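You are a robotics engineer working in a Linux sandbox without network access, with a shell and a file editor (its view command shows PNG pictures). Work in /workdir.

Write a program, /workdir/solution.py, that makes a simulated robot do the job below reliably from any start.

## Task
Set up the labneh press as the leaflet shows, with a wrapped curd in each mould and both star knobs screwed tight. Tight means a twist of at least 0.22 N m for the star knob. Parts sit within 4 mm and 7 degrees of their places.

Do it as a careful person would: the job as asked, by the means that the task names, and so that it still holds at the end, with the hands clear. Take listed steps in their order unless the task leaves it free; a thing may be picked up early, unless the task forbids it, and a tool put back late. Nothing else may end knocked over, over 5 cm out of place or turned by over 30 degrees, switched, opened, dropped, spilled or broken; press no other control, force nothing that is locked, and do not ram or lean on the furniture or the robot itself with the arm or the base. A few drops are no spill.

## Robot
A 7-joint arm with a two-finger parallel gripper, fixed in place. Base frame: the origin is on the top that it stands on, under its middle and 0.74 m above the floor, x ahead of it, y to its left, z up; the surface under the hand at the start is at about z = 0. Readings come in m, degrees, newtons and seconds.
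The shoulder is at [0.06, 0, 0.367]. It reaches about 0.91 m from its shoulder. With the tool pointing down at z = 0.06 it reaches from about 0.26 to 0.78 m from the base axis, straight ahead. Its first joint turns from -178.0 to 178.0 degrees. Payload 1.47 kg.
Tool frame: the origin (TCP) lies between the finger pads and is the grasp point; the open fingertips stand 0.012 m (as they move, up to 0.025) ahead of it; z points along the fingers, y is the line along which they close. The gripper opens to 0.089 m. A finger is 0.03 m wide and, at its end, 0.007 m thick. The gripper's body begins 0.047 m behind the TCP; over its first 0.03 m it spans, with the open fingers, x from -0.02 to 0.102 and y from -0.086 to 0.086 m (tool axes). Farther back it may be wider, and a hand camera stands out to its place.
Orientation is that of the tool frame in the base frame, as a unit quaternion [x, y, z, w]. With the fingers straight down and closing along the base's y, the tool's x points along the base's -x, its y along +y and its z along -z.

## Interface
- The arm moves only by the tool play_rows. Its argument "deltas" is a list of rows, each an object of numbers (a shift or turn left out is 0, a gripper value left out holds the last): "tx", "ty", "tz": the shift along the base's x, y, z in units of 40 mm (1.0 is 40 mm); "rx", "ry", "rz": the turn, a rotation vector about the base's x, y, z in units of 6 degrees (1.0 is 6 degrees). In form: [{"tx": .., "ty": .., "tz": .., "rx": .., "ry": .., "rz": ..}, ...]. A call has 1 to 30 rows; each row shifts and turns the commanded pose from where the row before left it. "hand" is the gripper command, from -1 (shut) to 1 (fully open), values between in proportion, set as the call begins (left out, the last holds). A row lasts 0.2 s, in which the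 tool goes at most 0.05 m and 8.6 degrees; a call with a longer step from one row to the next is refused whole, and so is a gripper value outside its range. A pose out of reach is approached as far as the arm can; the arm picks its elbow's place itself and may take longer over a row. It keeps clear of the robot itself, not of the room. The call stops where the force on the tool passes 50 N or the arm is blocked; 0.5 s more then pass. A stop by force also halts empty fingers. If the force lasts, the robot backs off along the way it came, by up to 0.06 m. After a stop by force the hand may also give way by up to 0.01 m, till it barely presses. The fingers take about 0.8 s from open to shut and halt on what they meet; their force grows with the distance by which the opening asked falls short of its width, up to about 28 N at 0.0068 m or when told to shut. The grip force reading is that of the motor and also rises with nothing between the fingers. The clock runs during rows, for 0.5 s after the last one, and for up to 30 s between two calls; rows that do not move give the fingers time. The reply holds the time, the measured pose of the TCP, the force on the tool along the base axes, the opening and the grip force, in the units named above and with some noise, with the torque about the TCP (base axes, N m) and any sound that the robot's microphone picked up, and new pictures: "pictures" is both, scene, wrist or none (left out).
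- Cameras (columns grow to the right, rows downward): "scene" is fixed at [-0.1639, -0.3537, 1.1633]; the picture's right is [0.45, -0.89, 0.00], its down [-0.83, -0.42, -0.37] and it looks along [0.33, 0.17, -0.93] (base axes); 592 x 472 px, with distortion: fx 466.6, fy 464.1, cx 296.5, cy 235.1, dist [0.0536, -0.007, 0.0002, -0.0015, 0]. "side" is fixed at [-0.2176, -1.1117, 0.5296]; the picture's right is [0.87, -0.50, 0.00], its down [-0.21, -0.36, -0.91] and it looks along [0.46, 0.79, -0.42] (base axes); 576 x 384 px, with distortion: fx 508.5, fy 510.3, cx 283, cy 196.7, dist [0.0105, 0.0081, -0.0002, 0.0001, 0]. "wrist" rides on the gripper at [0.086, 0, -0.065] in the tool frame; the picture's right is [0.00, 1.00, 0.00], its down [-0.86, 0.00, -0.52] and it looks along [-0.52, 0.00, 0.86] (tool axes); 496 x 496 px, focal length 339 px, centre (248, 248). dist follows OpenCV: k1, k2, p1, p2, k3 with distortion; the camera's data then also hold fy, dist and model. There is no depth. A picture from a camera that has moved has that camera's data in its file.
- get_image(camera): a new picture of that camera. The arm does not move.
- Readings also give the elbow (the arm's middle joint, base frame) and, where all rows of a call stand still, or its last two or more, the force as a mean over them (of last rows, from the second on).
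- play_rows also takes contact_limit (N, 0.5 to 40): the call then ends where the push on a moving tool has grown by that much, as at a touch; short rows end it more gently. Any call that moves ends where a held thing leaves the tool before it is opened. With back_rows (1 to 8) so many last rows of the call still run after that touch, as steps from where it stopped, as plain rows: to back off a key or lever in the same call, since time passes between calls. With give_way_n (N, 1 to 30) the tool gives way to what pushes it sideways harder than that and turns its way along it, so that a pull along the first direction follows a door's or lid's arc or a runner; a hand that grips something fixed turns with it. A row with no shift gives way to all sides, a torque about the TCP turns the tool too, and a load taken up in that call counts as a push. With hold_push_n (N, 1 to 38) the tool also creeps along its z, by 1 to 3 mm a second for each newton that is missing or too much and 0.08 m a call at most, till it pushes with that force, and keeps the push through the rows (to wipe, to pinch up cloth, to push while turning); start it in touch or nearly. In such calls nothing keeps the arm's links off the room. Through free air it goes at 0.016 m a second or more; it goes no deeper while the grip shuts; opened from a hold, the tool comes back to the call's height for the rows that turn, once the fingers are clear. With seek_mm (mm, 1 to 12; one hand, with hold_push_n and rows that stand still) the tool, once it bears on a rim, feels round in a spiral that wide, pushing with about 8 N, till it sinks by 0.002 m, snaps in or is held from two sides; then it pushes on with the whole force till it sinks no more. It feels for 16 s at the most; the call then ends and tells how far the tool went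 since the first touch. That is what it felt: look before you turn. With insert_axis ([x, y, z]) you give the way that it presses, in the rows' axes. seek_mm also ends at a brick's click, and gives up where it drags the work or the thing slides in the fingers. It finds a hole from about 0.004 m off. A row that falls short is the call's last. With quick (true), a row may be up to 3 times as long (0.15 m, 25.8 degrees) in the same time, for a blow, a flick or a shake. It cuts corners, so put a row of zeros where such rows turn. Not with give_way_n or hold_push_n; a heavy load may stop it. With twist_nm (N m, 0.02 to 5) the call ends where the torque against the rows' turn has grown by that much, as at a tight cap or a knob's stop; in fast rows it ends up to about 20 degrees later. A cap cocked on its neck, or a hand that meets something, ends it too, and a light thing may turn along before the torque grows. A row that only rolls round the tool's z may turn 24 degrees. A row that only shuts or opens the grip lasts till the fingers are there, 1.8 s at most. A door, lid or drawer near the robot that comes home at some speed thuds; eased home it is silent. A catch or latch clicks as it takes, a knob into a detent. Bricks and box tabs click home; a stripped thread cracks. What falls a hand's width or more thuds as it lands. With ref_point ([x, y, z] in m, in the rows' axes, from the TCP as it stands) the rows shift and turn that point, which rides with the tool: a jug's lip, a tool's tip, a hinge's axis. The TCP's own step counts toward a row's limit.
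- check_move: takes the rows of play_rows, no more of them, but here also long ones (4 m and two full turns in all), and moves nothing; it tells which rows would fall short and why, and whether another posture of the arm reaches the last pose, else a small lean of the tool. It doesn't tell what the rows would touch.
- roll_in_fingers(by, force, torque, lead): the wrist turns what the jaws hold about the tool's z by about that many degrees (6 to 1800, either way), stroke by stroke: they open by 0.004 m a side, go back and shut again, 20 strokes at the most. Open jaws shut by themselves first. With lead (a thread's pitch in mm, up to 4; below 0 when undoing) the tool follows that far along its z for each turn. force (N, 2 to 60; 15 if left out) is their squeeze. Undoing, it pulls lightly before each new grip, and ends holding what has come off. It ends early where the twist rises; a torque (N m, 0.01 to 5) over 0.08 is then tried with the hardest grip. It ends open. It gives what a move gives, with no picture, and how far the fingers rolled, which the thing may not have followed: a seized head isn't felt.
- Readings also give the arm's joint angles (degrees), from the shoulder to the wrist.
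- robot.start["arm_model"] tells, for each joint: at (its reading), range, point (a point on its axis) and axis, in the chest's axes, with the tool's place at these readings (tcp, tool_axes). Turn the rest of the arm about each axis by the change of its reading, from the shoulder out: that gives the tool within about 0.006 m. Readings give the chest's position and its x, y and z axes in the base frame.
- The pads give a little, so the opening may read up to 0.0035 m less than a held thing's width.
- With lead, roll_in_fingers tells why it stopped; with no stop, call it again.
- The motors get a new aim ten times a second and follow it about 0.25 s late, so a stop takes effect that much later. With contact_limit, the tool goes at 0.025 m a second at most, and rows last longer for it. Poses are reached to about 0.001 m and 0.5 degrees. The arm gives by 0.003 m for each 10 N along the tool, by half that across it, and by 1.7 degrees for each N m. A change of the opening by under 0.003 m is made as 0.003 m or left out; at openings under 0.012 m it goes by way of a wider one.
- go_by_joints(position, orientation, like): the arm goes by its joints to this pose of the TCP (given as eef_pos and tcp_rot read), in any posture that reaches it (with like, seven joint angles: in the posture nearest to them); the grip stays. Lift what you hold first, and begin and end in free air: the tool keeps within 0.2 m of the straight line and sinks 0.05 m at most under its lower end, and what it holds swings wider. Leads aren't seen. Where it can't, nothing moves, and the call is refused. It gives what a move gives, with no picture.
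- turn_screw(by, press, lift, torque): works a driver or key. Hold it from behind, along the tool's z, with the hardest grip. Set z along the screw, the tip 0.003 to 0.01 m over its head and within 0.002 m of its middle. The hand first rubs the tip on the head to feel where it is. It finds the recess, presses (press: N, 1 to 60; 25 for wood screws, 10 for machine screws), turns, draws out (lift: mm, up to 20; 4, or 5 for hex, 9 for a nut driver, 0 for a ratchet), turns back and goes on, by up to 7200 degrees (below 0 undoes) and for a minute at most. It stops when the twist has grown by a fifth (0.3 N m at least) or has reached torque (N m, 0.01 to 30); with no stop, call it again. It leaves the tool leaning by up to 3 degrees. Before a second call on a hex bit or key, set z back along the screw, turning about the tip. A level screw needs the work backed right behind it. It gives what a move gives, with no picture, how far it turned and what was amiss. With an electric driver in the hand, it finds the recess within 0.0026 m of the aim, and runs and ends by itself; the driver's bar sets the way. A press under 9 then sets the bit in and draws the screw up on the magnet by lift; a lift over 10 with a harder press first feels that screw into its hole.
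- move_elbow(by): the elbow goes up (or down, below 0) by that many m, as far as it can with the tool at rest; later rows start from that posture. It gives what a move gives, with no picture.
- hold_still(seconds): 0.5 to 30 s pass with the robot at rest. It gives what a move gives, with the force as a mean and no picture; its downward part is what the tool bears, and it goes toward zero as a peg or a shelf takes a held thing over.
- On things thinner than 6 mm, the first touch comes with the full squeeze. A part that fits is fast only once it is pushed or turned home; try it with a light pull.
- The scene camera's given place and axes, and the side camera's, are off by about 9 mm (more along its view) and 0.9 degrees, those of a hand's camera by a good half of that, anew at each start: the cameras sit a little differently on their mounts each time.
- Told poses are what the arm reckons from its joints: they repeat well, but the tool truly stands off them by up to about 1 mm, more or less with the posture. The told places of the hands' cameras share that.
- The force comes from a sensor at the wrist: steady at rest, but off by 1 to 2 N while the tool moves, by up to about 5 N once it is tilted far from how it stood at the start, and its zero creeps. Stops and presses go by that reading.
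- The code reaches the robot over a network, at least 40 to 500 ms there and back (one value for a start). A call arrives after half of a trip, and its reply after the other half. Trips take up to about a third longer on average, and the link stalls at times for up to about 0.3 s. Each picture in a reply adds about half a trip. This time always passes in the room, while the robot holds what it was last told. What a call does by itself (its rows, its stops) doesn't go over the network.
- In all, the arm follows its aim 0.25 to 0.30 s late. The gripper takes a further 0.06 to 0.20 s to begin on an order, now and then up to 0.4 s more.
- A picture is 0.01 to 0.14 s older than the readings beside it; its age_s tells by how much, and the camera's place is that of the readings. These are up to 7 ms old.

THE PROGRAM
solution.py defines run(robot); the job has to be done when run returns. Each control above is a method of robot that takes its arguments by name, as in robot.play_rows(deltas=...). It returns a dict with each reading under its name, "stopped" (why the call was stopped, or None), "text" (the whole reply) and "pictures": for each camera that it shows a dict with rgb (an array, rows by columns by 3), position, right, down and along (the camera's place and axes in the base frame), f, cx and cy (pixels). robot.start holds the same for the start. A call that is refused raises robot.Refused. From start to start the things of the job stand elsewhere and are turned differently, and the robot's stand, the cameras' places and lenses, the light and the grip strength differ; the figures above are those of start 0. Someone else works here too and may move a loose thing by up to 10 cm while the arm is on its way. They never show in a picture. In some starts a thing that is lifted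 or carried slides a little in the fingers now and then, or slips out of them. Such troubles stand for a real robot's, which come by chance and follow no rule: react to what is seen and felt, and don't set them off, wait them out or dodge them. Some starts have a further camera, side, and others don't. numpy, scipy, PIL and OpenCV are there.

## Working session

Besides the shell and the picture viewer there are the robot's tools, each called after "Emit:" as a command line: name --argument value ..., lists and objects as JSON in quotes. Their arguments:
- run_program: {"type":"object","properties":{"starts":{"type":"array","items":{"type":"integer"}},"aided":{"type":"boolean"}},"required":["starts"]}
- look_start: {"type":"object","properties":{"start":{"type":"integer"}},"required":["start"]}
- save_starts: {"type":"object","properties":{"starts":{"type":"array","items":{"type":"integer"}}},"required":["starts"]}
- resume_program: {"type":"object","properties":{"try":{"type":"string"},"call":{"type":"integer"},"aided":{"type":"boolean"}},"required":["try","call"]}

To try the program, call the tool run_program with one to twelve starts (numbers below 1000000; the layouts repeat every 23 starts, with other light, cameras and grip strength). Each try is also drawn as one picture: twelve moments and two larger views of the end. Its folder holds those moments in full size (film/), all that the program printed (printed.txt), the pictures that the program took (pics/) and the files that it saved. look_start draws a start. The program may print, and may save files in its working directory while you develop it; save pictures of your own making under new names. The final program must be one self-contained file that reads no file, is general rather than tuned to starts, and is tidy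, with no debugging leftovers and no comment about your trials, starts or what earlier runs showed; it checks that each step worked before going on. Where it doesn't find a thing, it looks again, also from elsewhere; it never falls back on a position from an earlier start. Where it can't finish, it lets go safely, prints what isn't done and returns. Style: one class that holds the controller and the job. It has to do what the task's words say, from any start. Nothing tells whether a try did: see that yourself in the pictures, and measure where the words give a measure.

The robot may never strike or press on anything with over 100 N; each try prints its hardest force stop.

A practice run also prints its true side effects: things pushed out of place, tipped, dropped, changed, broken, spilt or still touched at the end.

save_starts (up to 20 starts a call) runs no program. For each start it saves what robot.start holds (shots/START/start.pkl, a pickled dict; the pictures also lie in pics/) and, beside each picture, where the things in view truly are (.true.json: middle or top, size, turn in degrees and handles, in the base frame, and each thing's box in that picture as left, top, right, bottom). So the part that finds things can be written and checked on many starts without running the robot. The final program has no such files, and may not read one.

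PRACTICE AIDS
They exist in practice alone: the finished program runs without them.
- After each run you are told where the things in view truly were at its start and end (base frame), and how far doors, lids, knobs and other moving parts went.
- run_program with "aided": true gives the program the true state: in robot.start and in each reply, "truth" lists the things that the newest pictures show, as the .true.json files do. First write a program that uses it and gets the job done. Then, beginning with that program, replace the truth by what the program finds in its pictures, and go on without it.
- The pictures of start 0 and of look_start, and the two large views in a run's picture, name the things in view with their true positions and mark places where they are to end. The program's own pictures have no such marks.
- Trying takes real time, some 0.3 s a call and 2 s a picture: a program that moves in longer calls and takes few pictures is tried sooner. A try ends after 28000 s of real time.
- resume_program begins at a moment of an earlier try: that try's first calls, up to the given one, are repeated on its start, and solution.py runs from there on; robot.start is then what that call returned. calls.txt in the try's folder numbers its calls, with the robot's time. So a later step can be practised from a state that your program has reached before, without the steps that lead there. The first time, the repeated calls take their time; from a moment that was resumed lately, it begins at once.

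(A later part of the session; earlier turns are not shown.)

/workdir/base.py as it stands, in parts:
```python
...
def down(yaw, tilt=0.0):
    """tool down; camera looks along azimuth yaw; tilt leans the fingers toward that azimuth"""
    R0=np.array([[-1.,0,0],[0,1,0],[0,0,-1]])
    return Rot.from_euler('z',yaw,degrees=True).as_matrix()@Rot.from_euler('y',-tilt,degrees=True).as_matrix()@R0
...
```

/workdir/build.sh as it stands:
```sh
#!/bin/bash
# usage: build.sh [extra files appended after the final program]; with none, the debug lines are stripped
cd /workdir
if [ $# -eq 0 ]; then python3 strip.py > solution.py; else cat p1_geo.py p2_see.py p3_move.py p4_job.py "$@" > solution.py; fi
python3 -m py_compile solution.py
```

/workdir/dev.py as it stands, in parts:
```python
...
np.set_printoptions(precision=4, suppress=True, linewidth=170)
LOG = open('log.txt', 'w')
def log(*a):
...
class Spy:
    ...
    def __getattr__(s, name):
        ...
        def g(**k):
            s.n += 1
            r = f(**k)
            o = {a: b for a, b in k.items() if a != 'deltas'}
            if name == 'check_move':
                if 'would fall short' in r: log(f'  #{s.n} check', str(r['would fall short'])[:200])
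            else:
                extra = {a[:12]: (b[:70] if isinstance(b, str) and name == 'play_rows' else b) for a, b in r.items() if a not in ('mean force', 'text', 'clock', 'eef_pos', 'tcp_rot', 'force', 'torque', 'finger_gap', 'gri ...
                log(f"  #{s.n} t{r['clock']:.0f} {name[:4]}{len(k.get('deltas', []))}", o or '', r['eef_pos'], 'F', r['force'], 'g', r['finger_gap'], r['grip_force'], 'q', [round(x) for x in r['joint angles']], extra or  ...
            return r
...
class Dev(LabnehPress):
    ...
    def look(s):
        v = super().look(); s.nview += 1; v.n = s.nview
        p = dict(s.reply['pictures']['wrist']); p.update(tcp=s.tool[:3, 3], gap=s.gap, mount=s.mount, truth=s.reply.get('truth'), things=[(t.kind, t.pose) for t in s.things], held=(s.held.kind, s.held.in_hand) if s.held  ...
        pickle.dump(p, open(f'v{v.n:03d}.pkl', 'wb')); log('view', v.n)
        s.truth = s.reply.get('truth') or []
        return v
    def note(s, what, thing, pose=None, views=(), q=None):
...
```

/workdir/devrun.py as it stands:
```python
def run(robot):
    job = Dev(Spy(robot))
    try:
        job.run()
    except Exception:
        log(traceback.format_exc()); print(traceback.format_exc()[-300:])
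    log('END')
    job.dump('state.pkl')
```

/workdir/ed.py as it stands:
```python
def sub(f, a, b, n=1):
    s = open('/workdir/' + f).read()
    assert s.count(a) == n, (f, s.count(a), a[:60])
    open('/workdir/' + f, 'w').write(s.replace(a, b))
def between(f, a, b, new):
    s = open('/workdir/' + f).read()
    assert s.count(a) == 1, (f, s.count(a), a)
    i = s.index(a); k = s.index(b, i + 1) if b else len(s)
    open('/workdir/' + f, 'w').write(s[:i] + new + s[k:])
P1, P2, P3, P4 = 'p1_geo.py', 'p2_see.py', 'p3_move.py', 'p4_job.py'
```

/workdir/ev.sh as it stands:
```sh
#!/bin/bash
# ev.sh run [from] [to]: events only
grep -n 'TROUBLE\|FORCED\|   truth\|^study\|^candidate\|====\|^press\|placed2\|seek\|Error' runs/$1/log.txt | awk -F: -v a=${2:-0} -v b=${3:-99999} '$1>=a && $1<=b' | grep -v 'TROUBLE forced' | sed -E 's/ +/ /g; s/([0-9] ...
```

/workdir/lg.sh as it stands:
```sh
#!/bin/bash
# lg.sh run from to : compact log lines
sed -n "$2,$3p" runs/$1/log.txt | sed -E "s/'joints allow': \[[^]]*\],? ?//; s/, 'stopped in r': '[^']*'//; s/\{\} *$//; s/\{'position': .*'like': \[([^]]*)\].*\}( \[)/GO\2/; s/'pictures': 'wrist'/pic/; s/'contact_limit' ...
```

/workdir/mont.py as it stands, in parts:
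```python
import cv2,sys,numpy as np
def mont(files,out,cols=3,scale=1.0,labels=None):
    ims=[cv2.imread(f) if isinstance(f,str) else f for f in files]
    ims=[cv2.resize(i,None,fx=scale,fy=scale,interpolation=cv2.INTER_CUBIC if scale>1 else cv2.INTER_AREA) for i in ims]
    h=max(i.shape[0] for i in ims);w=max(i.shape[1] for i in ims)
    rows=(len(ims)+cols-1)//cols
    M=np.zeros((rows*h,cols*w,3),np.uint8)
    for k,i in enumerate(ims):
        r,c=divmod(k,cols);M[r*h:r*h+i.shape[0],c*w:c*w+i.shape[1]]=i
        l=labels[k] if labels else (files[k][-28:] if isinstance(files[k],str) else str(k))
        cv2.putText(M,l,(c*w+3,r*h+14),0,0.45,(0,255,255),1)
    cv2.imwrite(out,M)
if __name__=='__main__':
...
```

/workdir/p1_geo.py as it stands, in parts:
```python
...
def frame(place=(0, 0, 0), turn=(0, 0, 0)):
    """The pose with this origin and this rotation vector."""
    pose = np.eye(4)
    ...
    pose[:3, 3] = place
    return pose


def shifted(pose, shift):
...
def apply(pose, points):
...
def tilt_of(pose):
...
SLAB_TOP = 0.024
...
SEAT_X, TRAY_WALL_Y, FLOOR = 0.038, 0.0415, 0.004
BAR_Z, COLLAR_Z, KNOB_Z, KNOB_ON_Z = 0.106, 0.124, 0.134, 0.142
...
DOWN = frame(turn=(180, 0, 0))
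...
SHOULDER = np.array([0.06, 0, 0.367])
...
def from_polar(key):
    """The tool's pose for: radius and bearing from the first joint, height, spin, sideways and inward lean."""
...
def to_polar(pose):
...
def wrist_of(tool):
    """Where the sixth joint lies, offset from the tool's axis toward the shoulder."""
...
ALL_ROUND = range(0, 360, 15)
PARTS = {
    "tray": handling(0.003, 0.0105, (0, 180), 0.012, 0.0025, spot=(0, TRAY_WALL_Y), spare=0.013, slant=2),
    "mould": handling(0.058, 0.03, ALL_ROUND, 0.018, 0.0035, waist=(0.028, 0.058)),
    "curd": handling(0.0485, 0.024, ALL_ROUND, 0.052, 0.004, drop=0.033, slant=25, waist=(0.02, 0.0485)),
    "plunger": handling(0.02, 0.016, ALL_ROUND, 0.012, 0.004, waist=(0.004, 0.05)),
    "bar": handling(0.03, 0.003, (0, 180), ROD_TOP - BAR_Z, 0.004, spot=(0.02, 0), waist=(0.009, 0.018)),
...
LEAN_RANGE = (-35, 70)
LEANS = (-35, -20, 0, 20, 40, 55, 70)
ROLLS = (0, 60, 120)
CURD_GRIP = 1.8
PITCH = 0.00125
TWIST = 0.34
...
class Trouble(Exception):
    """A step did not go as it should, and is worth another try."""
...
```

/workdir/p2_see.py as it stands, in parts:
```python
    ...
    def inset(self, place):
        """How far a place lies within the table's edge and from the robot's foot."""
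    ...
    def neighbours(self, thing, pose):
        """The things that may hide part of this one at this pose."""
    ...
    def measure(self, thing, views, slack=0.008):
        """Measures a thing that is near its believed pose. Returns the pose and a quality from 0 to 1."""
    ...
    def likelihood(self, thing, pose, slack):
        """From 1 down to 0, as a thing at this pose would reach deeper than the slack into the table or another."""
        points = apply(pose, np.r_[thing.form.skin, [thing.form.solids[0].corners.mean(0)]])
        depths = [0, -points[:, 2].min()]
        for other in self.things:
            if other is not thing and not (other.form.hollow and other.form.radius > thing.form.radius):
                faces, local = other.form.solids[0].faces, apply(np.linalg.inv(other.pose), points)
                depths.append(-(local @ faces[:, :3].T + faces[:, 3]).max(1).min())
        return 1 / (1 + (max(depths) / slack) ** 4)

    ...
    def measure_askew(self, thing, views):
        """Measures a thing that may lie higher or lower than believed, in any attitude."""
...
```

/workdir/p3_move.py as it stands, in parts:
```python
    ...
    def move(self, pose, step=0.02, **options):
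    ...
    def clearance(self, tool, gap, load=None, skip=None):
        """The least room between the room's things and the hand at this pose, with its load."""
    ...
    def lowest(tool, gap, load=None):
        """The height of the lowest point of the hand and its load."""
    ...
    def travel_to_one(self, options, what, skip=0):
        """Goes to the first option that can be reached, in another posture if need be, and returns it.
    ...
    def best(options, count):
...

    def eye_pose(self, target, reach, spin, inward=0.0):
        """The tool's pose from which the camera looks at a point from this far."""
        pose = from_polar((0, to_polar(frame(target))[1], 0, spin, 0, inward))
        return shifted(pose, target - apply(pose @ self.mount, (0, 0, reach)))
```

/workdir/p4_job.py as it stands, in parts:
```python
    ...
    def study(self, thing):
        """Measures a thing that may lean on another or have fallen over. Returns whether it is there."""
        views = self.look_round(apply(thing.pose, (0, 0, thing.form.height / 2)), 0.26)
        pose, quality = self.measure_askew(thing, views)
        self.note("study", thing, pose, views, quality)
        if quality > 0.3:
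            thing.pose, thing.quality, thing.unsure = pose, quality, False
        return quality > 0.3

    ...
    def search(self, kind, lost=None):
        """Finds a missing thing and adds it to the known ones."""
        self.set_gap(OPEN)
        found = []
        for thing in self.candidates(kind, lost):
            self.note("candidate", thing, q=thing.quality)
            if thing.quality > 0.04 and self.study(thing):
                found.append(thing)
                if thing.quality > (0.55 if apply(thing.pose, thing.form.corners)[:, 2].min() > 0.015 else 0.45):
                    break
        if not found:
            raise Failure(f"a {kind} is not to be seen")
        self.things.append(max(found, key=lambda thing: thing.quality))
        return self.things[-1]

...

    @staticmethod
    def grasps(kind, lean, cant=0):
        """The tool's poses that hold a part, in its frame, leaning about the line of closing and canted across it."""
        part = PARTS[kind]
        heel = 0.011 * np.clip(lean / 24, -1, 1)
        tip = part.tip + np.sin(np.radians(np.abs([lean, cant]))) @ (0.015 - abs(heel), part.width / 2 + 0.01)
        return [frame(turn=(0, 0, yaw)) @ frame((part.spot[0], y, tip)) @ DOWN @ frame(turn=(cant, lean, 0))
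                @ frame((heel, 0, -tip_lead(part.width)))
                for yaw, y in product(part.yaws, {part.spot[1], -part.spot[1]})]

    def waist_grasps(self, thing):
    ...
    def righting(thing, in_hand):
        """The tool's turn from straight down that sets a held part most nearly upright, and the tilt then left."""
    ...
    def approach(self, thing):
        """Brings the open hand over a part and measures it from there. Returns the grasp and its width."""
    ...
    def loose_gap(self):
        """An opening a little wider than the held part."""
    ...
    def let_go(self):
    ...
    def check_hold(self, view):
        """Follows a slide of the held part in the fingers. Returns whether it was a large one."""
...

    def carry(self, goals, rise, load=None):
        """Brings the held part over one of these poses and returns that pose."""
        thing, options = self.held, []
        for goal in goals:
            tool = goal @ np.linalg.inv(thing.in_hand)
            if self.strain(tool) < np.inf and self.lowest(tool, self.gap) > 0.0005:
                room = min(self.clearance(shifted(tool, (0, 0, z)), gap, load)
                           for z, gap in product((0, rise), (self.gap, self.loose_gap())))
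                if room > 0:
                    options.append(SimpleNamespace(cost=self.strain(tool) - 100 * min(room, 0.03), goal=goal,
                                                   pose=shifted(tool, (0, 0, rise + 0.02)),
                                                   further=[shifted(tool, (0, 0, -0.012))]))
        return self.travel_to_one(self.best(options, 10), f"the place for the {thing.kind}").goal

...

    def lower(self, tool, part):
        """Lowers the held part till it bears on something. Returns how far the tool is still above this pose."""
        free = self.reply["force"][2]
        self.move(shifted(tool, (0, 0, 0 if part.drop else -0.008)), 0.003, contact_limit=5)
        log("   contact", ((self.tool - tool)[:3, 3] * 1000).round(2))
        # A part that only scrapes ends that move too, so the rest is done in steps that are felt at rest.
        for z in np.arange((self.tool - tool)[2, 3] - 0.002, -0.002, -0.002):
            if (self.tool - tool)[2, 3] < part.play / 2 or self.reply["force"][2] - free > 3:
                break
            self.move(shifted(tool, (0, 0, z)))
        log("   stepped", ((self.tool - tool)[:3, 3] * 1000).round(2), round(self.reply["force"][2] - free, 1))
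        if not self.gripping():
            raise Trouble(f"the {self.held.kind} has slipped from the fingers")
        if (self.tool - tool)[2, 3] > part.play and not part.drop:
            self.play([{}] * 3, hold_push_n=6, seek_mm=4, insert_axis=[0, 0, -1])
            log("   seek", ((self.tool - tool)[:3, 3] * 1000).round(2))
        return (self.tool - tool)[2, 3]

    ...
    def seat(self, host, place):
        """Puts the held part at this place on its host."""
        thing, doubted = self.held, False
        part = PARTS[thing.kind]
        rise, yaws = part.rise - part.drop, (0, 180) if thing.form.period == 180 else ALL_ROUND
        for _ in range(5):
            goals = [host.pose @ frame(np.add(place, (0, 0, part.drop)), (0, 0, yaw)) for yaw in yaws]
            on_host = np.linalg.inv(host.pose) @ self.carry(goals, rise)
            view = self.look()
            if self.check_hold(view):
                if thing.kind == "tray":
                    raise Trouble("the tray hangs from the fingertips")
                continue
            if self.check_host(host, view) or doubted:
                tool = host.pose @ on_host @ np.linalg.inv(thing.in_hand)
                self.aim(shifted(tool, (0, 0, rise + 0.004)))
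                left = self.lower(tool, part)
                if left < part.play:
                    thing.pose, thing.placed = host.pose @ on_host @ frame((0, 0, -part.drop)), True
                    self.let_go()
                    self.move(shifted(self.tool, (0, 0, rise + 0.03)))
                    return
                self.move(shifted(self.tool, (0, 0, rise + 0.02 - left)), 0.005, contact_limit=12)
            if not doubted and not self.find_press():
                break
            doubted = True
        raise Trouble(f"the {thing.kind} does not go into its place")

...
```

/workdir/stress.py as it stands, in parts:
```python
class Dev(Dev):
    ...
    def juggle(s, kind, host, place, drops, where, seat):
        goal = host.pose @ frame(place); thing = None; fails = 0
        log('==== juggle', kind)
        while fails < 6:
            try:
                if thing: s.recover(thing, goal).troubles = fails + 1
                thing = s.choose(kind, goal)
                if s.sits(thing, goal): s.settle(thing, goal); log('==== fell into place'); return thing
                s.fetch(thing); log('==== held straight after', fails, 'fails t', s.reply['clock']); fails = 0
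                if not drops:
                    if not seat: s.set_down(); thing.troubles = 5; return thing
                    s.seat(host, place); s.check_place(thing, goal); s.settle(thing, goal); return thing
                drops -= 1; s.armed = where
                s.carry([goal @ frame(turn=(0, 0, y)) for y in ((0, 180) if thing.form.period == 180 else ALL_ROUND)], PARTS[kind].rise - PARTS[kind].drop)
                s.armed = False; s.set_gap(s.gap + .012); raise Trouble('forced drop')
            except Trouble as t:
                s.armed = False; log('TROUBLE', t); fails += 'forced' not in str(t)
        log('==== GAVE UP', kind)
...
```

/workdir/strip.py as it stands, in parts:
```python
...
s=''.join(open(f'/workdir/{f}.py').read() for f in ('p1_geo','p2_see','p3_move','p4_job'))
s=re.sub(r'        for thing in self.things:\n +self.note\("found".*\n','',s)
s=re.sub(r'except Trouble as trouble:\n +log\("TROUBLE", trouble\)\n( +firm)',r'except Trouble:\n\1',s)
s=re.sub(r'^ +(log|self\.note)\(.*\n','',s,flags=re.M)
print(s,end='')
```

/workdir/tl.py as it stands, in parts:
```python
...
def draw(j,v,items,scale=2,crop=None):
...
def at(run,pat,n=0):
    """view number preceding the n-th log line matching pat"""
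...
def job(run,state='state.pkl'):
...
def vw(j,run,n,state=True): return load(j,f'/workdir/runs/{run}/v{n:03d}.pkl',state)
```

```bash
cd /workdir && mkdir -p old/c8 && cp p?_*.py old/c8/ && python3 - <<'EOF'
from ed import *
sub(P1,'LEANS = (-35, -20, 0, 20, 40, 55, 70)','LEANS = (-35, -20, 0, 20, 36, 55)')
between(P3,'    @staticmethod\n    def strain(tool):','    def eye_pose','''    @staticmethod
    def strain(tool):
        """How awkward a pose is for the arm. Only a hand that points toward the robot can lean far."""
        key = to_polar(tool)
        lean = np.hypot(*key[4:])
        if np.linalg.norm(wrist_of(tool) - SHOULDER) > 0.645 or abs(key[3]) > 160 or 45 < lean > 1.25 * key[5]:
            return np.inf
        return abs(key[3]) / 90 + lean / 10

''')
between(P4,'    def carry(self, goals, rise, load=None):','    def lower(self','''    def places(self, goals, rise, load=None):
        """The best of these poses for the held part that have room, as options to travel to."""
        options = []
        for goal in goals:
            tool = goal @ np.linalg.inv(self.held.in_hand)
            if self.strain(tool) < np.inf and self.lowest(tool, self.gap) > 0.0005:
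                room = min(self.clearance(shifted(tool, (0, 0, z)), gap, load)
                           for z, gap in product((0, rise), (self.gap, self.loose_gap())))
                if room > 0:
                    options.append(SimpleNamespace(cost=self.strain(tool) - 100 * min(room, 0.03), goal=goal,
                                                   pose=shifted(tool, (0, 0, rise + 0.02)),
                                                   further=[shifted(tool, (0, 0, -0.012))]))
        return self.best(options, 10)

    def carry(self, options):
        """Brings the held part over one of these places and returns its pose there."""
        return self.travel_to_one(options, f"the place for the {self.held.kind}").goal

    def free_spots(self, radii):
        """The places on the table at these radii that have the most room for the held part, near ones first."""
        taken = np.concatenate([apply(thing.pose, thing.form.skin) for thing in self.things if thing is not self.held])

        def merit(spot):
            free = min(np.hypot(*(taken[:, :2] - spot[:2]).T).min(), self.inset(spot) - 0.04)
            return min(free - self.held.form.radius, 0.08) - 0.04 * np.linalg.norm(spot - self.tool[:3, 3])

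        spots = [from_polar((radius, bearing, 0, 0, 0, 0))[:3, 3] for radius in radii for bearing in range(-100, 81, 6)]
        return sorted(spots, key=merit, reverse=True)

    def free_places(self, turn):
        """Options for standing the held part on the table with the hand turned so from straight down."""
        thing, goals = self.held, []
        spots = self.free_spots((0.33, 0.36, 0.39))[:16] if turn[1] > 45 else self.free_spots(SPOT_RADII)[:6]
        for spot, yaw in product(spots, ALL_ROUND):
            tool = frame(turn=(0, 0, yaw)) @ DOWN @ frame(turn=turn)
            middle = apply(tool @ thing.in_hand, (0, 0, thing.form.height / 2))
            low = min(self.lowest(tool, self.gap, thing),
                      *(self.lowest(tool, gap) - 0.002 for gap in (self.gap, self.loose_gap())))
            goals.append(shifted(tool @ thing.in_hand, spot - (*middle[:2], low)))
        return self.places(goals, 0.02, thing)

    def set_down(self):
        """Stands the held part on a free piece of the table, as upright as the hand can."""
        thing = self.held
        with suppress(Trouble):
            self.check_hold(self.look())
        turn = self.righting(thing, thing.in_hand)[0]
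        goal = self.carry(next(filter(None, (self.free_places(np.minimum(turn, most)) for most in (90, 55, 45))), []))
        tool = goal @ np.linalg.inv(thing.in_hand)
        self.move(shifted(tool, (0, 0, 0 if turn[0] else -0.008)), 0.003, contact_limit=4)
        thing.pose, thing.unsure = goal, thing.troubles > 0 or tilt_of(goal) > 5
        self.let_go()
        self.move(shifted(self.tool, 0.06 * (np.eye(3)[2] - tool[2, 1] * tool[:3, 1])))

''')
sub(P4,'self.carry(goals, rise)','self.carry(self.places(goals, rise))')
sub(P1,'ROLLS = (0, 60, 120)\n','ROLLS = (0, 60, 120)\nSPOT_RADII = (0.35, 0.4, 0.45, 0.5, 0.55, 0.6)\n')
sub(P3,'45 < lean > 1.25 * key[5]','lean > max(46, 1.25 * key[5])')
sub(P4,'''        pose, quality = self.measure_askew(thing, views)
''','''        for other in self.neighbours(thing, thing.pose) if thing.troubles else ():
            if other.kind in PARTS and not other.placed:  # it may have been knocked aside
                pose, quality = self.measure(other, views, 0.024)
                other.pose = pose if quality > 0.45 else other.pose
        pose, quality = self.measure_askew(thing, views)
''')
sub(P4,'''            self.note("candidate", thing, q=thing.quality)
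''','''            self.note("candidate", thing, q=thing.quality)
            thing.troubles = 1
''')
sub(P4,'> 0.015 else 0.45)','> 0.015 else 0.4)')
sub(P2,'''                depths.append(-(local @ faces[:, :3].T + faces[:, 3]).max(1).min())
''','''                movable = other.kind in PARTS and other.kind != thing.kind and not other.placed
                depths.append(min(-(local @ faces[:, :3].T + faces[:, 3]).max(1).min(), slack if movable else 1))
''')
sub(P4,'''            self.study(thing)
        grasp, width = self.approach(thing)''','''            self.study(thing)
        if thing.unsure:
            raise Trouble(f"the {thing.kind} has not stayed where it was put")
        grasp, width = self.approach(thing)''')
sub('stress.py',"s.carry([goal @ frame(turn=(0, 0, y)) for y in ((0, 180) if thing.form.period == 180 else ALL_ROUND)], PARTS[kind].rise - PARTS[kind].drop)","s.carry(s.places([goal @ frame(turn=(0, 0, y)) for y in ((0, 180) if thing.form.period == 180 else ALL_ROUND)], PARTS[kind].rise - PARTS[kind].drop))")
sub('dev.py',"            s.n += 1\n","            s.n += 1\n            if time.time() - T0 > LIMIT: raise RuntimeError('time cap')\n")
sub('dev.py',"LOG = open(","T0 = time.time()\nLOG = open(")
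EOF
printf '\nQUICK = True; LIMIT = 1500\n' > quick.py; printf '\nQUICK = False; LIMIT = 5000\n' > full.py
grep -n "pick(self, thing)" -A8 p4_job.py; nproc; python3 - <<'EOF'
import os,glob
for r in ('030_start65','030_start66','030_start58','030_start63','021_start40'):
    fs=glob.glob(f'/workdir/runs/{r}/v*.pkl'); t=[os.path.getmtime(f) for f in fs]; print(r,len(fs),max(t)-min(t))
EOF
```

```text
200:    def pick(self, thing):
201-        """Takes a part and lifts it. Returns whether it is held straight."""
202-        if thing.unsure or any(self.overlaps(thing, slate, 0.01) for slate in self.all_of("slate")):
203-            self.study(thing)
204-        if thing.unsure:
205-            raise Trouble(f"the {thing.kind} has not stayed where it was put")
206-        grasp, width = self.approach(thing)
207-        tool = thing.pose @ grasp
208-        self.move(tool @ frame((0, 0, -0.055)))
2
030_start65 88 1158.4429812431335
030_start66 149 1837.7567522525787
030_start58 490 6831.682800292969
030_start63 123 1821.6791076660156
021_start40 123 2003.6338427066803
```

```bash
cd /workdir && cat > opt.py <<'EOF'
LIMIT = 1300
def PLAN(s):
    x, y = s.base.pose[:2, 3]
    if abs(x - .445) < .01 or abs(x - .143) < .01:
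        for n in range(3): s.juggle('knob', s.base, (.1, 0, KNOB_ON_Z), 2, (.1, .6), False)
    else:
        tray = s.juggle('tray', s.base, (0, 0, SLAB_TOP), 1, (.75, .95), True)
        for x in (-SEAT_X, SEAT_X): s.juggle('mould', tray, (x, 0, FLOOR), 2, (.75, .98), True)
EOF
./build.sh quick.py dev.py opt.py stress.py devrun.py
```

```text
(no output)
```

Emit:
run_program --starts '[88,89,70,77]' --aided true

```text
start 88: the program ran to its end; ended at 1026 s after 362 calls; force stops 0; side effects: none; picture: runs/031_start88/film.png
truly, at the start (base frame, m): press base middle [0.445, -0.13, 0.072], turned -12.0 degrees; whey tray middle [0.258, 0.036, 0.01], turned 6.0 degrees; press bar middle [0.294, 0.263, 0.009], turned -88.0 degrees; cheese mould middle [0.099, 0.348, 0.028], turned 17.0 degrees; wrapped curd middle [0.101, -0.412, 0.02], turned 157.0 degrees; wooden plunger middle [0.388, 0.277, 0.017], turned -83.0 degrees; thrust collar middle [0.231, -0.551, 0.005], turned -43.0 degrees; cheese mould middle [0.46, 0.047, 0.028], turned 177.0 degrees; wrapped curd middle [0.355, -0.437, 0.02], turned -162.0 degrees; wooden plunger middle [0.169, 0.229, 0.017], turned 73.0 degrees; thrust collar middle [0.103, -0.34, 0.005], turned -107.0 degrees; star knob middle [0.449, -0.363, 0.011], turned -4.0 degrees; star knob middle [0.184, -0.21, 0.011], turned 163.0 degrees; slate board middle [0.35, -0.315, 0.004], turned -90.0 degrees
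truly, at the end (base frame, m): press base middle [0.445, -0.13, 0.072], turned -12.0 degrees; whey tray middle [0.258, 0.036, 0.01], turned 6.0 degrees; press bar middle [0.294, 0.263, 0.009], turned -88.0 degrees; cheese mould middle [0.099, 0.348, 0.028], turned 17.0 degrees; wrapped curd middle [0.101, -0.412, 0.02], turned 157.0 degrees; wooden plunger middle [0.388, 0.277, 0.017], turned -83.0 degrees; thrust collar middle [0.231, -0.551, 0.005], turned -43.0 degrees; cheese mould middle [0.46, 0.047, 0.028], turned 177.0 degrees; wrapped curd middle [0.355, -0.437, 0.02], turned -162.0 degrees; wooden plunger middle [0.169, 0.229, 0.017], turned 73.0 degrees; thrust collar middle [0.103, -0.34, 0.005], turned -107.0 degrees; star knob middle [0.411, -0.334, 0.011], turned 0.0 degrees; star knob middle [0.225, -0.14, 0.011], turned 163.0 degrees; slate board middle [0.35, -0.315, 0.004], turned -90.0 degrees
lf.robot.play_rows(deltas=rows, **options))
                      ~~~~~~~~~~~~~~~~~~~~^^^^^^^^^^^^^^^^^^^^^^^^
  File "solution.py", line 1583, in g
    if time.time() - T0 > LIMIT: raise RuntimeError('time cap')
                                 ^^^^^^^^^^^^^^^^^^^^^^^^^^^^^^
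RuntimeError: time cap

start 89: the program ran to its end; ended at 1025 s after 443 calls; force stops 0; side effects: none; picture: runs/031_start89/film.png
truly, at the start (base frame, m): press base middle [0.143, -0.31, 0.072], turned 89.0 degrees; whey tray middle [0.185, -0.073, 0.01], turned -101.0 degrees; press bar middle [0.33, 0.06, 0.009], turned -88.0 degrees; cheese mould middle [0.393, 0.228, 0.028], turned 178.0 degrees; wrapped curd middle [0.24, -0.645, 0.02], turned -107.0 degrees; wooden plunger middle [0.17, 0.289, 0.017], turned 14.0 degrees; thrust collar middle [0.16, -0.654, 0.005], turned -137.0 degrees; cheese mould middle [0.418, -0.147, 0.028], turned -14.0 degrees; wrapped curd middle [0.291, -0.229, 0.02], turned -90.0 degrees; wooden plunger middle [0.241, 0.105, 0.017], turned -172.0 degrees; thrust collar middle [0.377, -0.332, 0.005], turned 44.0 degrees; star knob middle [0.373, -0.707, 0.011], turned 87.0 degrees; star knob middle [0.244, -0.497, 0.011], turned -159.0 degrees; slate board middle [0.35, -0.465, 0.004], turned -90.0 degrees
truly, at the end (base frame, m): press base middle [0.143, -0.31, 0.072], turned 89.0 degrees; whey tray middle [0.185, -0.073, 0.01], turned -101.0 degrees; press bar middle [0.33, 0.06, 0.009], turned -88.0 degrees; cheese mould middle [0.393, 0.228, 0.028], turned 178.0 degrees; wrapped curd middle [0.24, -0.645, 0.02], turned -107.0 degrees; wooden plunger middle [0.17, 0.289, 0.017], turned 14.0 degrees; thrust collar middle [0.16, -0.654, 0.005], turned -137.0 degrees; cheese mould middle [0.418, -0.147, 0.028], turned -14.0 degrees; wrapped curd middle [0.291, -0.229, 0.02], turned -90.0 degrees; wooden plunger middle [0.241, 0.105, 0.017], turned -172.0 degrees; thrust collar middle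 [0.377, -0.332, 0.005], turned 44.0 degrees; star knob middle [0.502, -0.235, 0.011], turned -180.0 degrees; star knob middle [0.225, -0.338, 0.015], turned -74.0 degrees; slate board middle [0.35, -0.465, 0.004], turned -90.0 degrees
lf.robot.play_rows(deltas=rows, **options))
                      ~~~~~~~~~~~~~~~~~~~~^^^^^^^^^^^^^^^^^^^^^^^^
  File "solution.py", line 1583, in g
    if time.time() - T0 > LIMIT: raise RuntimeError('time cap')
                                 ^^^^^^^^^^^^^^^^^^^^^^^^^^^^^^
RuntimeError: time cap

start 70: the program ran to its end; ended at 900 s after 432 calls; force stops 0; side effects: none; picture: runs/031_start70/film.png
truly, at the start (base frame, m): press base middle [0.187, -0.199, 0.072], turned -96.0 degrees; whey tray middle [0.214, 0.09, 0.01], turned -93.0 degrees; press bar middle [0.302, 0.269, 0.009], turned -91.0 degrees; cheese mould middle [0.201, 0.423, 0.028], turned -165.0 degrees; wrapped curd middle [0.336, -0.022, 0.02], turned -67.0 degrees; wooden plunger middle [0.309, 0.079, 0.017], turned -163.0 degrees; thrust collar middle [0.3, -0.178, 0.005], turned 166.0 degrees; cheese mould middle [0.401, 0.145, 0.028], turned -26.0 degrees; wrapped curd middle [0.333, -0.44, 0.026], turned -129.0 degrees; wooden plunger middle [0.454, -0.004, 0.017], turned -169.0 degrees; thrust collar middle [0.389, -0.132, 0.005], turned -56.0 degrees; star knob middle [0.22, -0.552, 0.011], turned 32.0 degrees; star knob middle [0.091, -0.461, 0.011], turned -10.0 degrees; slate board middle [0.36, -0.354, 0.004], turned -84.0 degrees
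truly, at the end (base frame, m): press base middle [0.187, -0.199, 0.072], turned -96.0 degrees; whey tray middle [0.187, -0.199, 0.034], turned 83.0 degrees; press bar middle [0.302, 0.269, 0.009], turned -91.0 degrees; cheese mould middle [0.191, -0.16, 0.056], turned -53.0 degrees; wrapped curd middle [0.336, -0.022, 0.02], turned -67.0 degrees; wooden plunger middle [0.309, 0.079, 0.017], turned -163.0 degrees; thrust collar middle [0.3, -0.178, 0.005], turned 166.0 degrees; cheese mould middle [0.182, -0.236, 0.056], turned -129.0 degrees; wrapped curd middle [0.333, -0.44, 0.026], turned -129.0 degrees; wooden plunger middle [0.454, -0.004, 0.017], turned -169.0 degrees; thrust collar middle [0.389, -0.132, 0.005], turned -56.0 degrees; star knob middle [0.22, -0.552, 0.011], turned 32.0 degrees; star knob middle [0.091, -0.461, 0.011], turned -10.0 degrees; slate board middle [0.36, -0.354, 0.004], turned -84.0 degrees

start 77: the program ran to its end; ended at 820 s after 319 calls; force stops 0; side effects: none; picture: runs/031_start77/film.png
truly, at the start (base frame, m): press base middle [0.171, -0.251, 0.072], turned 2.0 degrees; whey tray middle [0.398, -0.093, 0.01], turned -89.0 degrees; press bar middle [0.313, 0.108, 0.009], turned -88.0 degrees; cheese mould middle [0.224, 0.374, 0.028], turned 134.0 degrees; wrapped curd middle [0.329, -0.578, 0.02], turned -27.0 degrees; wooden plunger middle [0.26, -0.116, 0.017], turned 68.0 degrees; thrust collar middle [0.105, -0.55, 0.005], turned 146.0 degrees; cheese mould middle [0.171, 0.245, 0.028], turned -125.0 degrees; wrapped curd middle [0.35, -0.24, 0.02], turned -8.0 degrees; wooden plunger middle [0.209, 0.082, 0.017], turned -72.0 degrees; thrust collar middle [0.464, -0.449, 0.005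], turned -71.0 degrees; star knob middle [0.179, -0.456, 0.011], turned 111.0 degrees; star knob middle [0.266, -0.395, 0.011], turned -11.0 degrees; press leaflet middle [0.471, 0.255, 0.133], turned -88.0 degrees; slate board middle [0.35, -0.415, 0.004], turned -90.0 degrees
truly, at the end (base frame, m): press base middle [0.171, -0.251, 0.072], turned 2.0 degrees; whey tray middle [0.17, -0.25, 0.034], turned 2.0 degrees; press bar middle [0.313, 0.108, 0.009], turned -88.0 degrees; cheese mould middle [0.133, -0.25, 0.056], turned 33.0 degrees; wrapped curd middle [0.329, -0.578, 0.02], turned -27.0 degrees; wooden plunger middle [0.264, -0.097, 0.017], turned 68.0 degrees; thrust collar middle [0.105, -0.55, 0.005], turned 146.0 degrees; cheese mould middle [0.208, -0.248, 0.056], turned 77.0 degrees; wrapped curd middle [0.35, -0.24, 0.02], turned -8.0 degrees; wooden plunger middle [0.209, 0.082, 0.017], turned -72.0 degrees; thrust collar middle [0.464, -0.449, 0.005], turned -71.0 degrees; star knob middle [0.179, -0.456, 0.011], turned 111.0 degrees; star knob middle [0.266, -0.395, 0.011], turned -11.0 degrees; slate board middle [0.35, -0.415, 0.004], turned -90.0 degrees
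```

```bash
cd /workdir; for s in 88 89; do ./ev.sh 031_start$s | grep -v 'candidate\|^[0-9]*:press' | cut -c1-115; echo; done
```

```text
55:==== juggle knob
69:==== held straight after 0 fails t 132.1
71:FORCED DROP knob 5 11
74: truth [([0.411 -0.334 0.011] 180) ([0.184 -0.21 0.011] 0)] tool [ 0.405 -0.198 0.157]
116:study knob [ 0.410 -0.334 0.022 ] yaw 101.8 tilt 180.0 q 0.56 err [-0.7 -0.7 0. ] T 180
126:study knob [ 0.410 -0.334 0.022 ] yaw 26.6 tilt 180.0 q 0.54 err [-0.7 -0.7 0. ] T 180
127:TROUBLE the knob is out of reach
128: truth [([0.411 -0.334 0.011] 180) ([0.184 -0.21 0.011] 0)] tool [ 0.454 -0.315 0.167]
152:study knob [ 0.410 -0.334 0.022 ] yaw 99.3 tilt 180.0 q 0.52 err [-0.5 -0.6 0. ] T 180
162:study knob [ 0.410 -0.334 0.022 ] yaw 0.0 tilt 180.0 q 0.53 err [-0.5 -0.7 0. ] T 180
163:TROUBLE the knob is out of reach
164: truth [([0.411 -0.334 0.011] 180) ([0.184 -0.21 0.011] 0)] tool [ 0.454 -0.315 0.167 ]
188:study knob [ 0.410 -0.334 0.022 ] yaw 87.3 tilt 180.0 q 0.55 err [-0.7 -0.6 0. ] T 180
194:TROUBLE the knob is not where it was
195: truth [([0.411 -0.334 0.011] 180) ([0.225 -0.14 0.011] 0)] tool [ 0.184 -0.210 0.090]
218:study knob [ 0.225 -0.140 0. ] yaw -106.2 tilt 0.0 q 0.48 err [ 0.2 -0.2 0. ] T 0
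228:study knob [ 0.410 -0.334 0.022 ] yaw 0.0 tilt 180.0 q 0.53 err [-0.5 -0.6 0. ] T 180
229:TROUBLE the knob is out of reach
230: truth [([0.411 -0.334 0.011] 180) ([0.225 -0.14 0.011] 0)] tool [ 0.453 -0.315 0.167]
254:study knob [ 0.410 -0.334 0.022 ] yaw 90.0 tilt 180.0 q 0.56 err [-0.6 -0.7 0. ] T 180
264:study knob [ 0.410 -0.334 0.022 ] yaw 180.0 tilt 180.0 q 0.55 err [-0.6 -0.7 0. ] T 180
265:TROUBLE the knob is out of reach
266: truth [([0.411 -0.334 0.011] 180) ([0.225 -0.14 0.011] 0)] tool [ 0.454 -0.315 0.168]
290:study knob [ 0.410 -0.334 0.022 ] yaw 86.4 tilt 180.0 q 0.54 err [-0.5 -0.6 0. ] T 180
300:study knob [ 0.410 -0.334 0.022 ] yaw -135.0 tilt 180.0 q 0.54 err [-0.6 -0.5 0. ] T 180
301:TROUBLE the knob is out of reach
302:==== GAVE UP knob
303:==== juggle knob
313:study knob [ 0.410 -0.334 0.022 ] yaw 88.2 tilt 180.0 q 0.57 err [-0.6 -0.6 0. ] T 180
314:TROUBLE the knob is out of reach
315: truth [([0.411 -0.334 0.011] 180) ([0.225 -0.14 0.011] 0)] tool [ 0.454 -0.315 0.167]
339:study knob [ 0.410 -0.334 0.022 ] yaw 39.8 tilt 180.0 q 0.56 err [-0.6 -0.9 0. ] T 180
349:study knob [ 0.410 -0.334 0.022 ] yaw 84.6 tilt 180.0 q 0.55 err [-0.7 -0.8 0. ] T 180
350:TROUBLE the knob is out of reach
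351: truth [([0.411 -0.334 0.011] 180) ([0.225 -0.14 0.011] 0)] tool [ 0.453 -0.316 0.167]
375:study knob [ 0.410 -0.334 0.022 ] yaw -90.0 tilt 180.0 q 0.56 err [-0.6 -0.7 0. ] T 180
385:study knob [ 0.410 -0.334 0.022 ] yaw -143.1 tilt 180.0 q 0.52 err [-0.5 -0.7 0. ] T 180
386:TROUBLE the knob is out of reach
387: truth [([0.411 -0.334 0.011] 180) ([0.225 -0.14 0.011] 0)] tool [ 0.454 -0.314 0.167]
411:study knob [ 0.410 -0.334 0.022 ] yaw -90.0 tilt 180.0 q 0.55 err [-0.7 -0.6 0. ] T 180
426: s.fetch(thing); log('==== held straight after' fails 'fails t' s.reply['clock']); fails = 0
456: if time.time() - T0 > LIMIT: raise RuntimeError('time cap')
458:RuntimeError: time cap

55:==== juggle knob
94:==== held straight after 0 fails t 170.8
96:FORCED DROP knob 5 16
99: truth [([0.184 -0.503 0.011] 180) ([0.244 -0.497 0.011] 0)] tool [ 0.118 -0.461 0.204]
136:study knob [ 0.184 -0.503 0.022 ] yaw 90.0 tilt 180.0 q 0.56 err [-0. -0.5 0. ] T 180
171:study knob [ 0.371 -0.257 0.003] yaw 35.9 tilt 20.9 q 0.33 err [-3.9 0. 2.4] T 0
185:TROUBLE the knob is not in the fingers
186: truth [([0.378 -0.259 0.011] 0) ([0.244 -0.497 0.011] 0)] tool [ 0.382 -0.258 0.032 ]
224:study knob [ 0.377 -0.259 0. ] yaw 24.5 tilt 0.0 q 0.60 err [-0.6 -0.4 0. ] T 0
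238:==== held straight after 1 fails t 472.5
240:FORCED DROP knob 3 11
243: truth [([0.378 -0.259 0.011] 0) ([0.277 -0.404 0.011] 180)] tool [ 0.203 -0.374 0.143]
282:study knob [ 0.276 -0.404 0.022 ] yaw -135.0 tilt 180.0 q 0.60 err [-0.2 -0.5 0. ] T 180
288:TROUBLE the knob is not where it was
289: truth [([0.378 -0.259 0.011] 0) ([0.277 -0.404 0.011] 180)] tool [ 0.296 -0.402 0.086]
313:study knob [ 0.276 -0.404 0.022 ] yaw 7.1 tilt 180.0 q 0.59 err [-0.1 -0.5 0. ] T 180
347:study knob [ 0.303 -0.319 0.012] yaw 26.4 tilt 67.4 q 0.12 err [-12. -0.8 6. ] T 0
348:TROUBLE the knob has not stayed where it was put
349: truth [([0.378 -0.259 0.011] 0) ([0.326 -0.318 0.011] 0)] tool [ 0.345 -0.297 0.183 ]
373:study knob [ 0.304 -0.318 0.012] yaw 35.5 tilt 67.6 q 0.13 err [-11.8 -0.4 6.1] T 0
398:study knob [ 0.325 -0.318 0. ] yaw 108.2 tilt 0.0 q 0.60 err [-0.9 0. 0. ] T 0
412:==== held straight after 2 fails t 844.8
422:==== juggle knob
436:==== held straight after 0 fails t 874.4
438:FORCED DROP knob 2 9
441: truth [([0.502 -0.235 0.011] 0) ([0.223 -0.366 0.015] 50)] tool [ 0.239 -0.286 0.140]
479:study knob [ 0.218 -0.344 0.01 ] yaw 119.0 tilt 56.0 q 0.45 err [-0.5 0.1 1.2] T 55
480:TROUBLE the knob is out of reach
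481: truth [([0.502 -0.235 0.011] 0) ([0.225 -0.338 0.015] 55)] tool [ 0.26 -0.335 0.168]
517:study knob [ 0.218 -0.344 0.009] yaw 119.3 tilt 55.7 q 0.44 err [-0.4 0. 1.1] T 55
518:TROUBLE the knob is out of reach
519: truth [([0.502 -0.235 0.011] 0) ([0.225 -0.338 0.015] 55)] tool [ 0.259 -0.336 0.167]
546: if time.time() - T0 > LIMIT: raise RuntimeError('time cap')
548:RuntimeError: time cap
```

```bash
cd /workdir && for s in 70 77; do ./ev.sh 031_start$s | grep 'TROUBLE\|truth\|====' | cut -c1-110; echo; done
```

```text
55:==== juggle tray
75:==== held straight after 0 fails t 144.7
81: truth [([0.229 -0.19 0.041] 0)] tool [ 0.181 -0.207 0.209]
176:==== held straight after 0 fails t 360.8
205:==== juggle mould
226:==== held straight after 0 fails t 434.8
231: truth [([0.357 -0.072 0.029] 90) ([0.401 0.145 0.028] 0)] tool [ 0.285 -0.148 0.156]
325:==== held straight after 0 fails t 615.1
330: truth [([0.191 -0.16 0.056] 0) ([0.401 0.145 0.028] 0)] tool [ 0.192 -0.161 0.117]
362:==== fell into place
363:==== juggle mould
384:==== held straight after 0 fails t 706.0
389: truth [([0.191 -0.16 0.056] 0) ([0.199 -0.232 0.064] 23)] tool [ 0.183 -0.234 0.120]
467:==== held straight after 0 fails t 836.9
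472: truth [([0.191 -0.16 0.056] 0) ([0.182 -0.236 0.056] 0)] tool [ 0.184 -0.235 0.117]
504:==== fell into place

55:==== juggle tray
70:==== held straight after 0 fails t 154.9
75: truth [([0.169 -0.254 0.039] 5)] tool [ 0.171 -0.291 0.150]
151:==== held straight after 0 fails t 334.6
182:==== juggle mould
203:==== held straight after 0 fails t 436.2
208: truth [([0.224 0.374 0.028] 0) ([0.239 -0.154 0.038] 33)] tool [ 0.217 -0.209 0.122]
270:==== held straight after 0 fails t 573.5
276: truth [([0.133 -0.25 0.056] 0) ([0.239 -0.154 0.038] 33)] tool [ 0.132 -0.251 0.173]
306:==== fell into place
307:==== juggle mould
354:==== held straight after 0 fails t 750.1
359: truth [([0.133 -0.25 0.056] 0) ([0.208 -0.248 0.056] 0)] tool [ 0.208 -0.248 0.172 ]
388:==== fell into place
```

```bash
cd /workdir && ./lg.sh 031_start89 283 288 150; v=$(sed -n 283,288p runs/031_start89/log.txt | grep ^view | tail -1 | cut -d' ' -f2); ls runs/031_start89/o0$v*; ./lg.sh 031_start89 318 347 150 | grep -v 'view\|pic'; python3 mont.py /tmp/m.png 2 1 runs/031_start89/o0$v* $(ls runs/031_start89/o*study* | tail -1)
```

```text
 #247 t562 play8 [0.2966 -0.4027 0.0866] F [-0.5 -0.5 -0.5] g 0.0888 0.0 q [-79 34 27 117 -43 52 -27] 
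 #248 t563 play1 {hand 0.28} [0.2966 -0.4027 0.0865] F [-0.6 -0.4 -0.5] g 0.0568 0.0 q [-79 34 27 117 -43 52 -27] 
 #249 t564 play1 {pic} [0.2966 -0.4027 0.0865] F [-0.6 -0.5 -0.4] g 0.0568 0.0 q [-79 34 27 117 -43 52 -27] 
view 60
hover knob [ 0.2843 -0.4032 0.022 ] yaw 146.3 tilt 180.0 q 0.08 err [7.3 0.8 0. ] true tilt 180 yaw -25.0
TROUBLE the knob is not where it was
runs/031_start89/o060_hover_knob.jpg
hover knob [ 0.2771 -0.4049 0.022 ] yaw 4.8 tilt 180.0 q 0.29 err [ 0.1 -0.9 0. ] true tilt 180 yaw -25.0
 #276 t634 play4 [0.2957 -0.4031 0.0815] F [-0.6 -0.5 -0.3] g 0.0568 0.1 q [-68 33 15 117 -36 48 -32] 
 #277 t638 play14 {cl: 6} [0.2767 -0.4052 0.0298] F [-0.7 -0.5 -0.4] g 0.0568 0.1 q [-67 39 11 118 -40 41 -29] 
 #278 t640 play1 {hand -1.0} [0.2768 -0.4053 0.0299] F [-0.8 -0.6 -0.3] g 0.0356 27.7 q [-67 39 11 118 -40 41 -29] 
held knob [ 0.2785 -0.4054 0.0225] yaw 17.1 tilt 175.6 q 0.37 err [ 0.7 -0.6 0.6] true tilt 180 yaw -24.0
 bias [ 1.07 0.2 -0.84] [-0. -4.29 -0. ]
 #280 t644 play13 {cl: 8.3} [0.2771 -0.4048 0.0746] F [-0.6 -0.6 -0.9] g 0.0356 27.7 q [-68 32 13 120 -36 45 -33] 
 supports 0.49 0.48 0.48
held knob [ 0.277 -0.4051 0.0666] yaw 108.6 tilt 179.4 q 0.48 err [-1.1 -0.2 0.6] true tilt 180 yaw -24.0
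 slide [-0.32 0.27 0.35] [ 0. -0.28 0.01]
 #283 t653 play28 [0.3024 -0.3539 0.0952] F [-1.3 -1.4 -1.7] g 0.0356 27.6 q [-43 48 -5 90 -12 86 78] 
 #284 t658 play21 [0.3175 -0.316 0.0642] F [-1.8 -1.8 -2.3] g 0.0356 27.5 q [-30 77 -23 58 3 115 159] 
 #285 t661 play19 {cl: 4} [0.3164 -0.3169 0.024] F [-1.8 -1.7 -1.4] g 0.0356 27.5 q [-32 84 -22 51 4 115 159] {'stopped': 'stopped in row 15: the forc
 #286 t662 play1 {hand 0.06} [0.3157 -0.3162 0.0239] F [-1.8 -2.0 -2.2] g 0.0475 0.0 q [-31 84 -22 52 4 115 159] 
 #287 t664 play7 [0.3157 -0.3163 0.0844] F [-1.9 -1.8 -2.2] g 0.0475 0.1 q [-29 74 -24 61 3 116 157] 
 #289 t671 play28 [0.2872 -0.2922 0.1521] F [-0.4 -0.2 -0.4] g 0.0475 0.0 q [-34 4 -14 145 -13 36 70] 
 #290 t675 play16 [0.2728 -0.2796 0.1844] F [0.2 0.3 0.0] g 0.0475 0.1 q [-84 -12 17 172 -47 -15 34] 
 #293 t680 play18 [0.272 -0.3443 0.1808] F [-0.3 0.2 -0.2] g 0.0475 0.1 q [-17 3 -41 142 3 36 61] 
 #296 t687 play23 [0.3454 -0.2973 0.183] F [-0.4 0.1 -0.3] g 0.0475 0.2 q [-17 4 -29 140 2 37 -66] 
study knob [ 0.3039 -0.319 0.0128] yaw 26.4 tilt 67.4 q 0.12 err [-12. -0.8 6. ] true tilt 0 yaw 18.0
```

View /tmp/m.png

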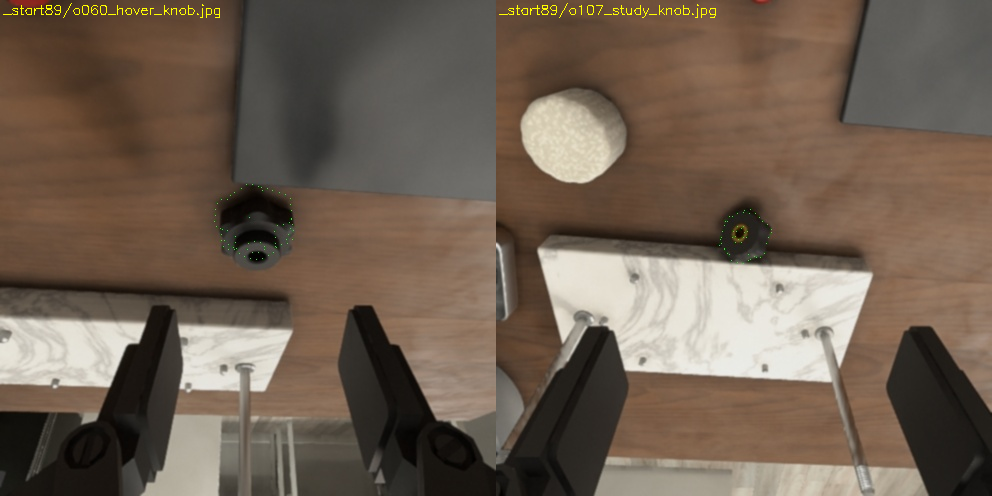

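```bash
cd /workdir && cat > t_knob.py <<'EOF'
from tl import *
j=job('031_start89'); out=[]
def tp(v,name,near):
    T=v.p['truth']; T=T['things'] if isinstance(T,dict) else T
    return min((o for o in T if 'knob' in o['name']),key=lambda o:np.linalg.norm(np.array(o['centre'])-near))
v=vw(j,'031_start89',60); o=tp(v,'knob',(.277,-.404,.01)); print(o)
pose=frame(o['centre'],(0,0,o['yaw']))@DOWN@frame((0,0,-.011))
t=T('knob',pose); 
for yaw in (0,30):
    t.pose=pose@frame(turn=(0,0,yaw)); out.append(draw(j,v,[t],6,400))
j=job('030_start58')
for n,l in at('030_start58','^study knob .*tilt 9[0-9]')[:2]:
    print(n,l)
    for k in (n-2,n-1,n):
        v=vw(j,'030_start58',k); o=tp(v,'knob',(.26,-.627,.018)); 
        if k==n-2: 
            vs=[vw(j,'030_start58',m) for m in (n-2,n-1,n)]; j.things=[]; t=T('knob',frame(np.array(o['centre'])-(0,0,.011))); t.pose,q=j.measure_askew(t,vs); print(q,t.pose)
        out.append(draw(j,v,[t],6,400))
cv2.imwrite('/tmp/m.png',np.vstack([np.hstack(out[:4]),np.hstack(out[4:8])]))
EOF
python3 t_knob.py
```

```text
{'name': 'star knob', 'centre': [0.277, -0.404, 0.011], 'size': [0.036, 0.036, 0.022], 'yaw': -25.0, 'tilt': 180, 'foot_top_z': [0.0, 0.022]}
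39 study knob [ 0.2503 -0.6222  0.0196] yaw 31.2 tilt 90.6 q 0.44 err [0.3 0.2 1.5] true tilt 90 yaw -115.0
0.4423749169731507 [[ 0.3389  0.2418  0.9092  0.2503]
 [ 0.7548  0.507  -0.4162 -0.6222]
 [-0.5616  0.8273 -0.0107  0.0196]
 [ 0.      0.      0.      1.    ]]
49 study knob [ 0.2504 -0.622   0.0193] yaw -24.1 tilt 89.0 q 0.45 err [0.5 0.5 1.5] true tilt 90 yaw -115.0
0.4576989398824062 [[-0.0108  0.4247  0.9053  0.2505]
 [-0.0398  0.9044 -0.4248 -0.622 ]
 [-0.9991 -0.0407  0.0072  0.0194]
 [ 0.      0.      0.      1.    ]]
```

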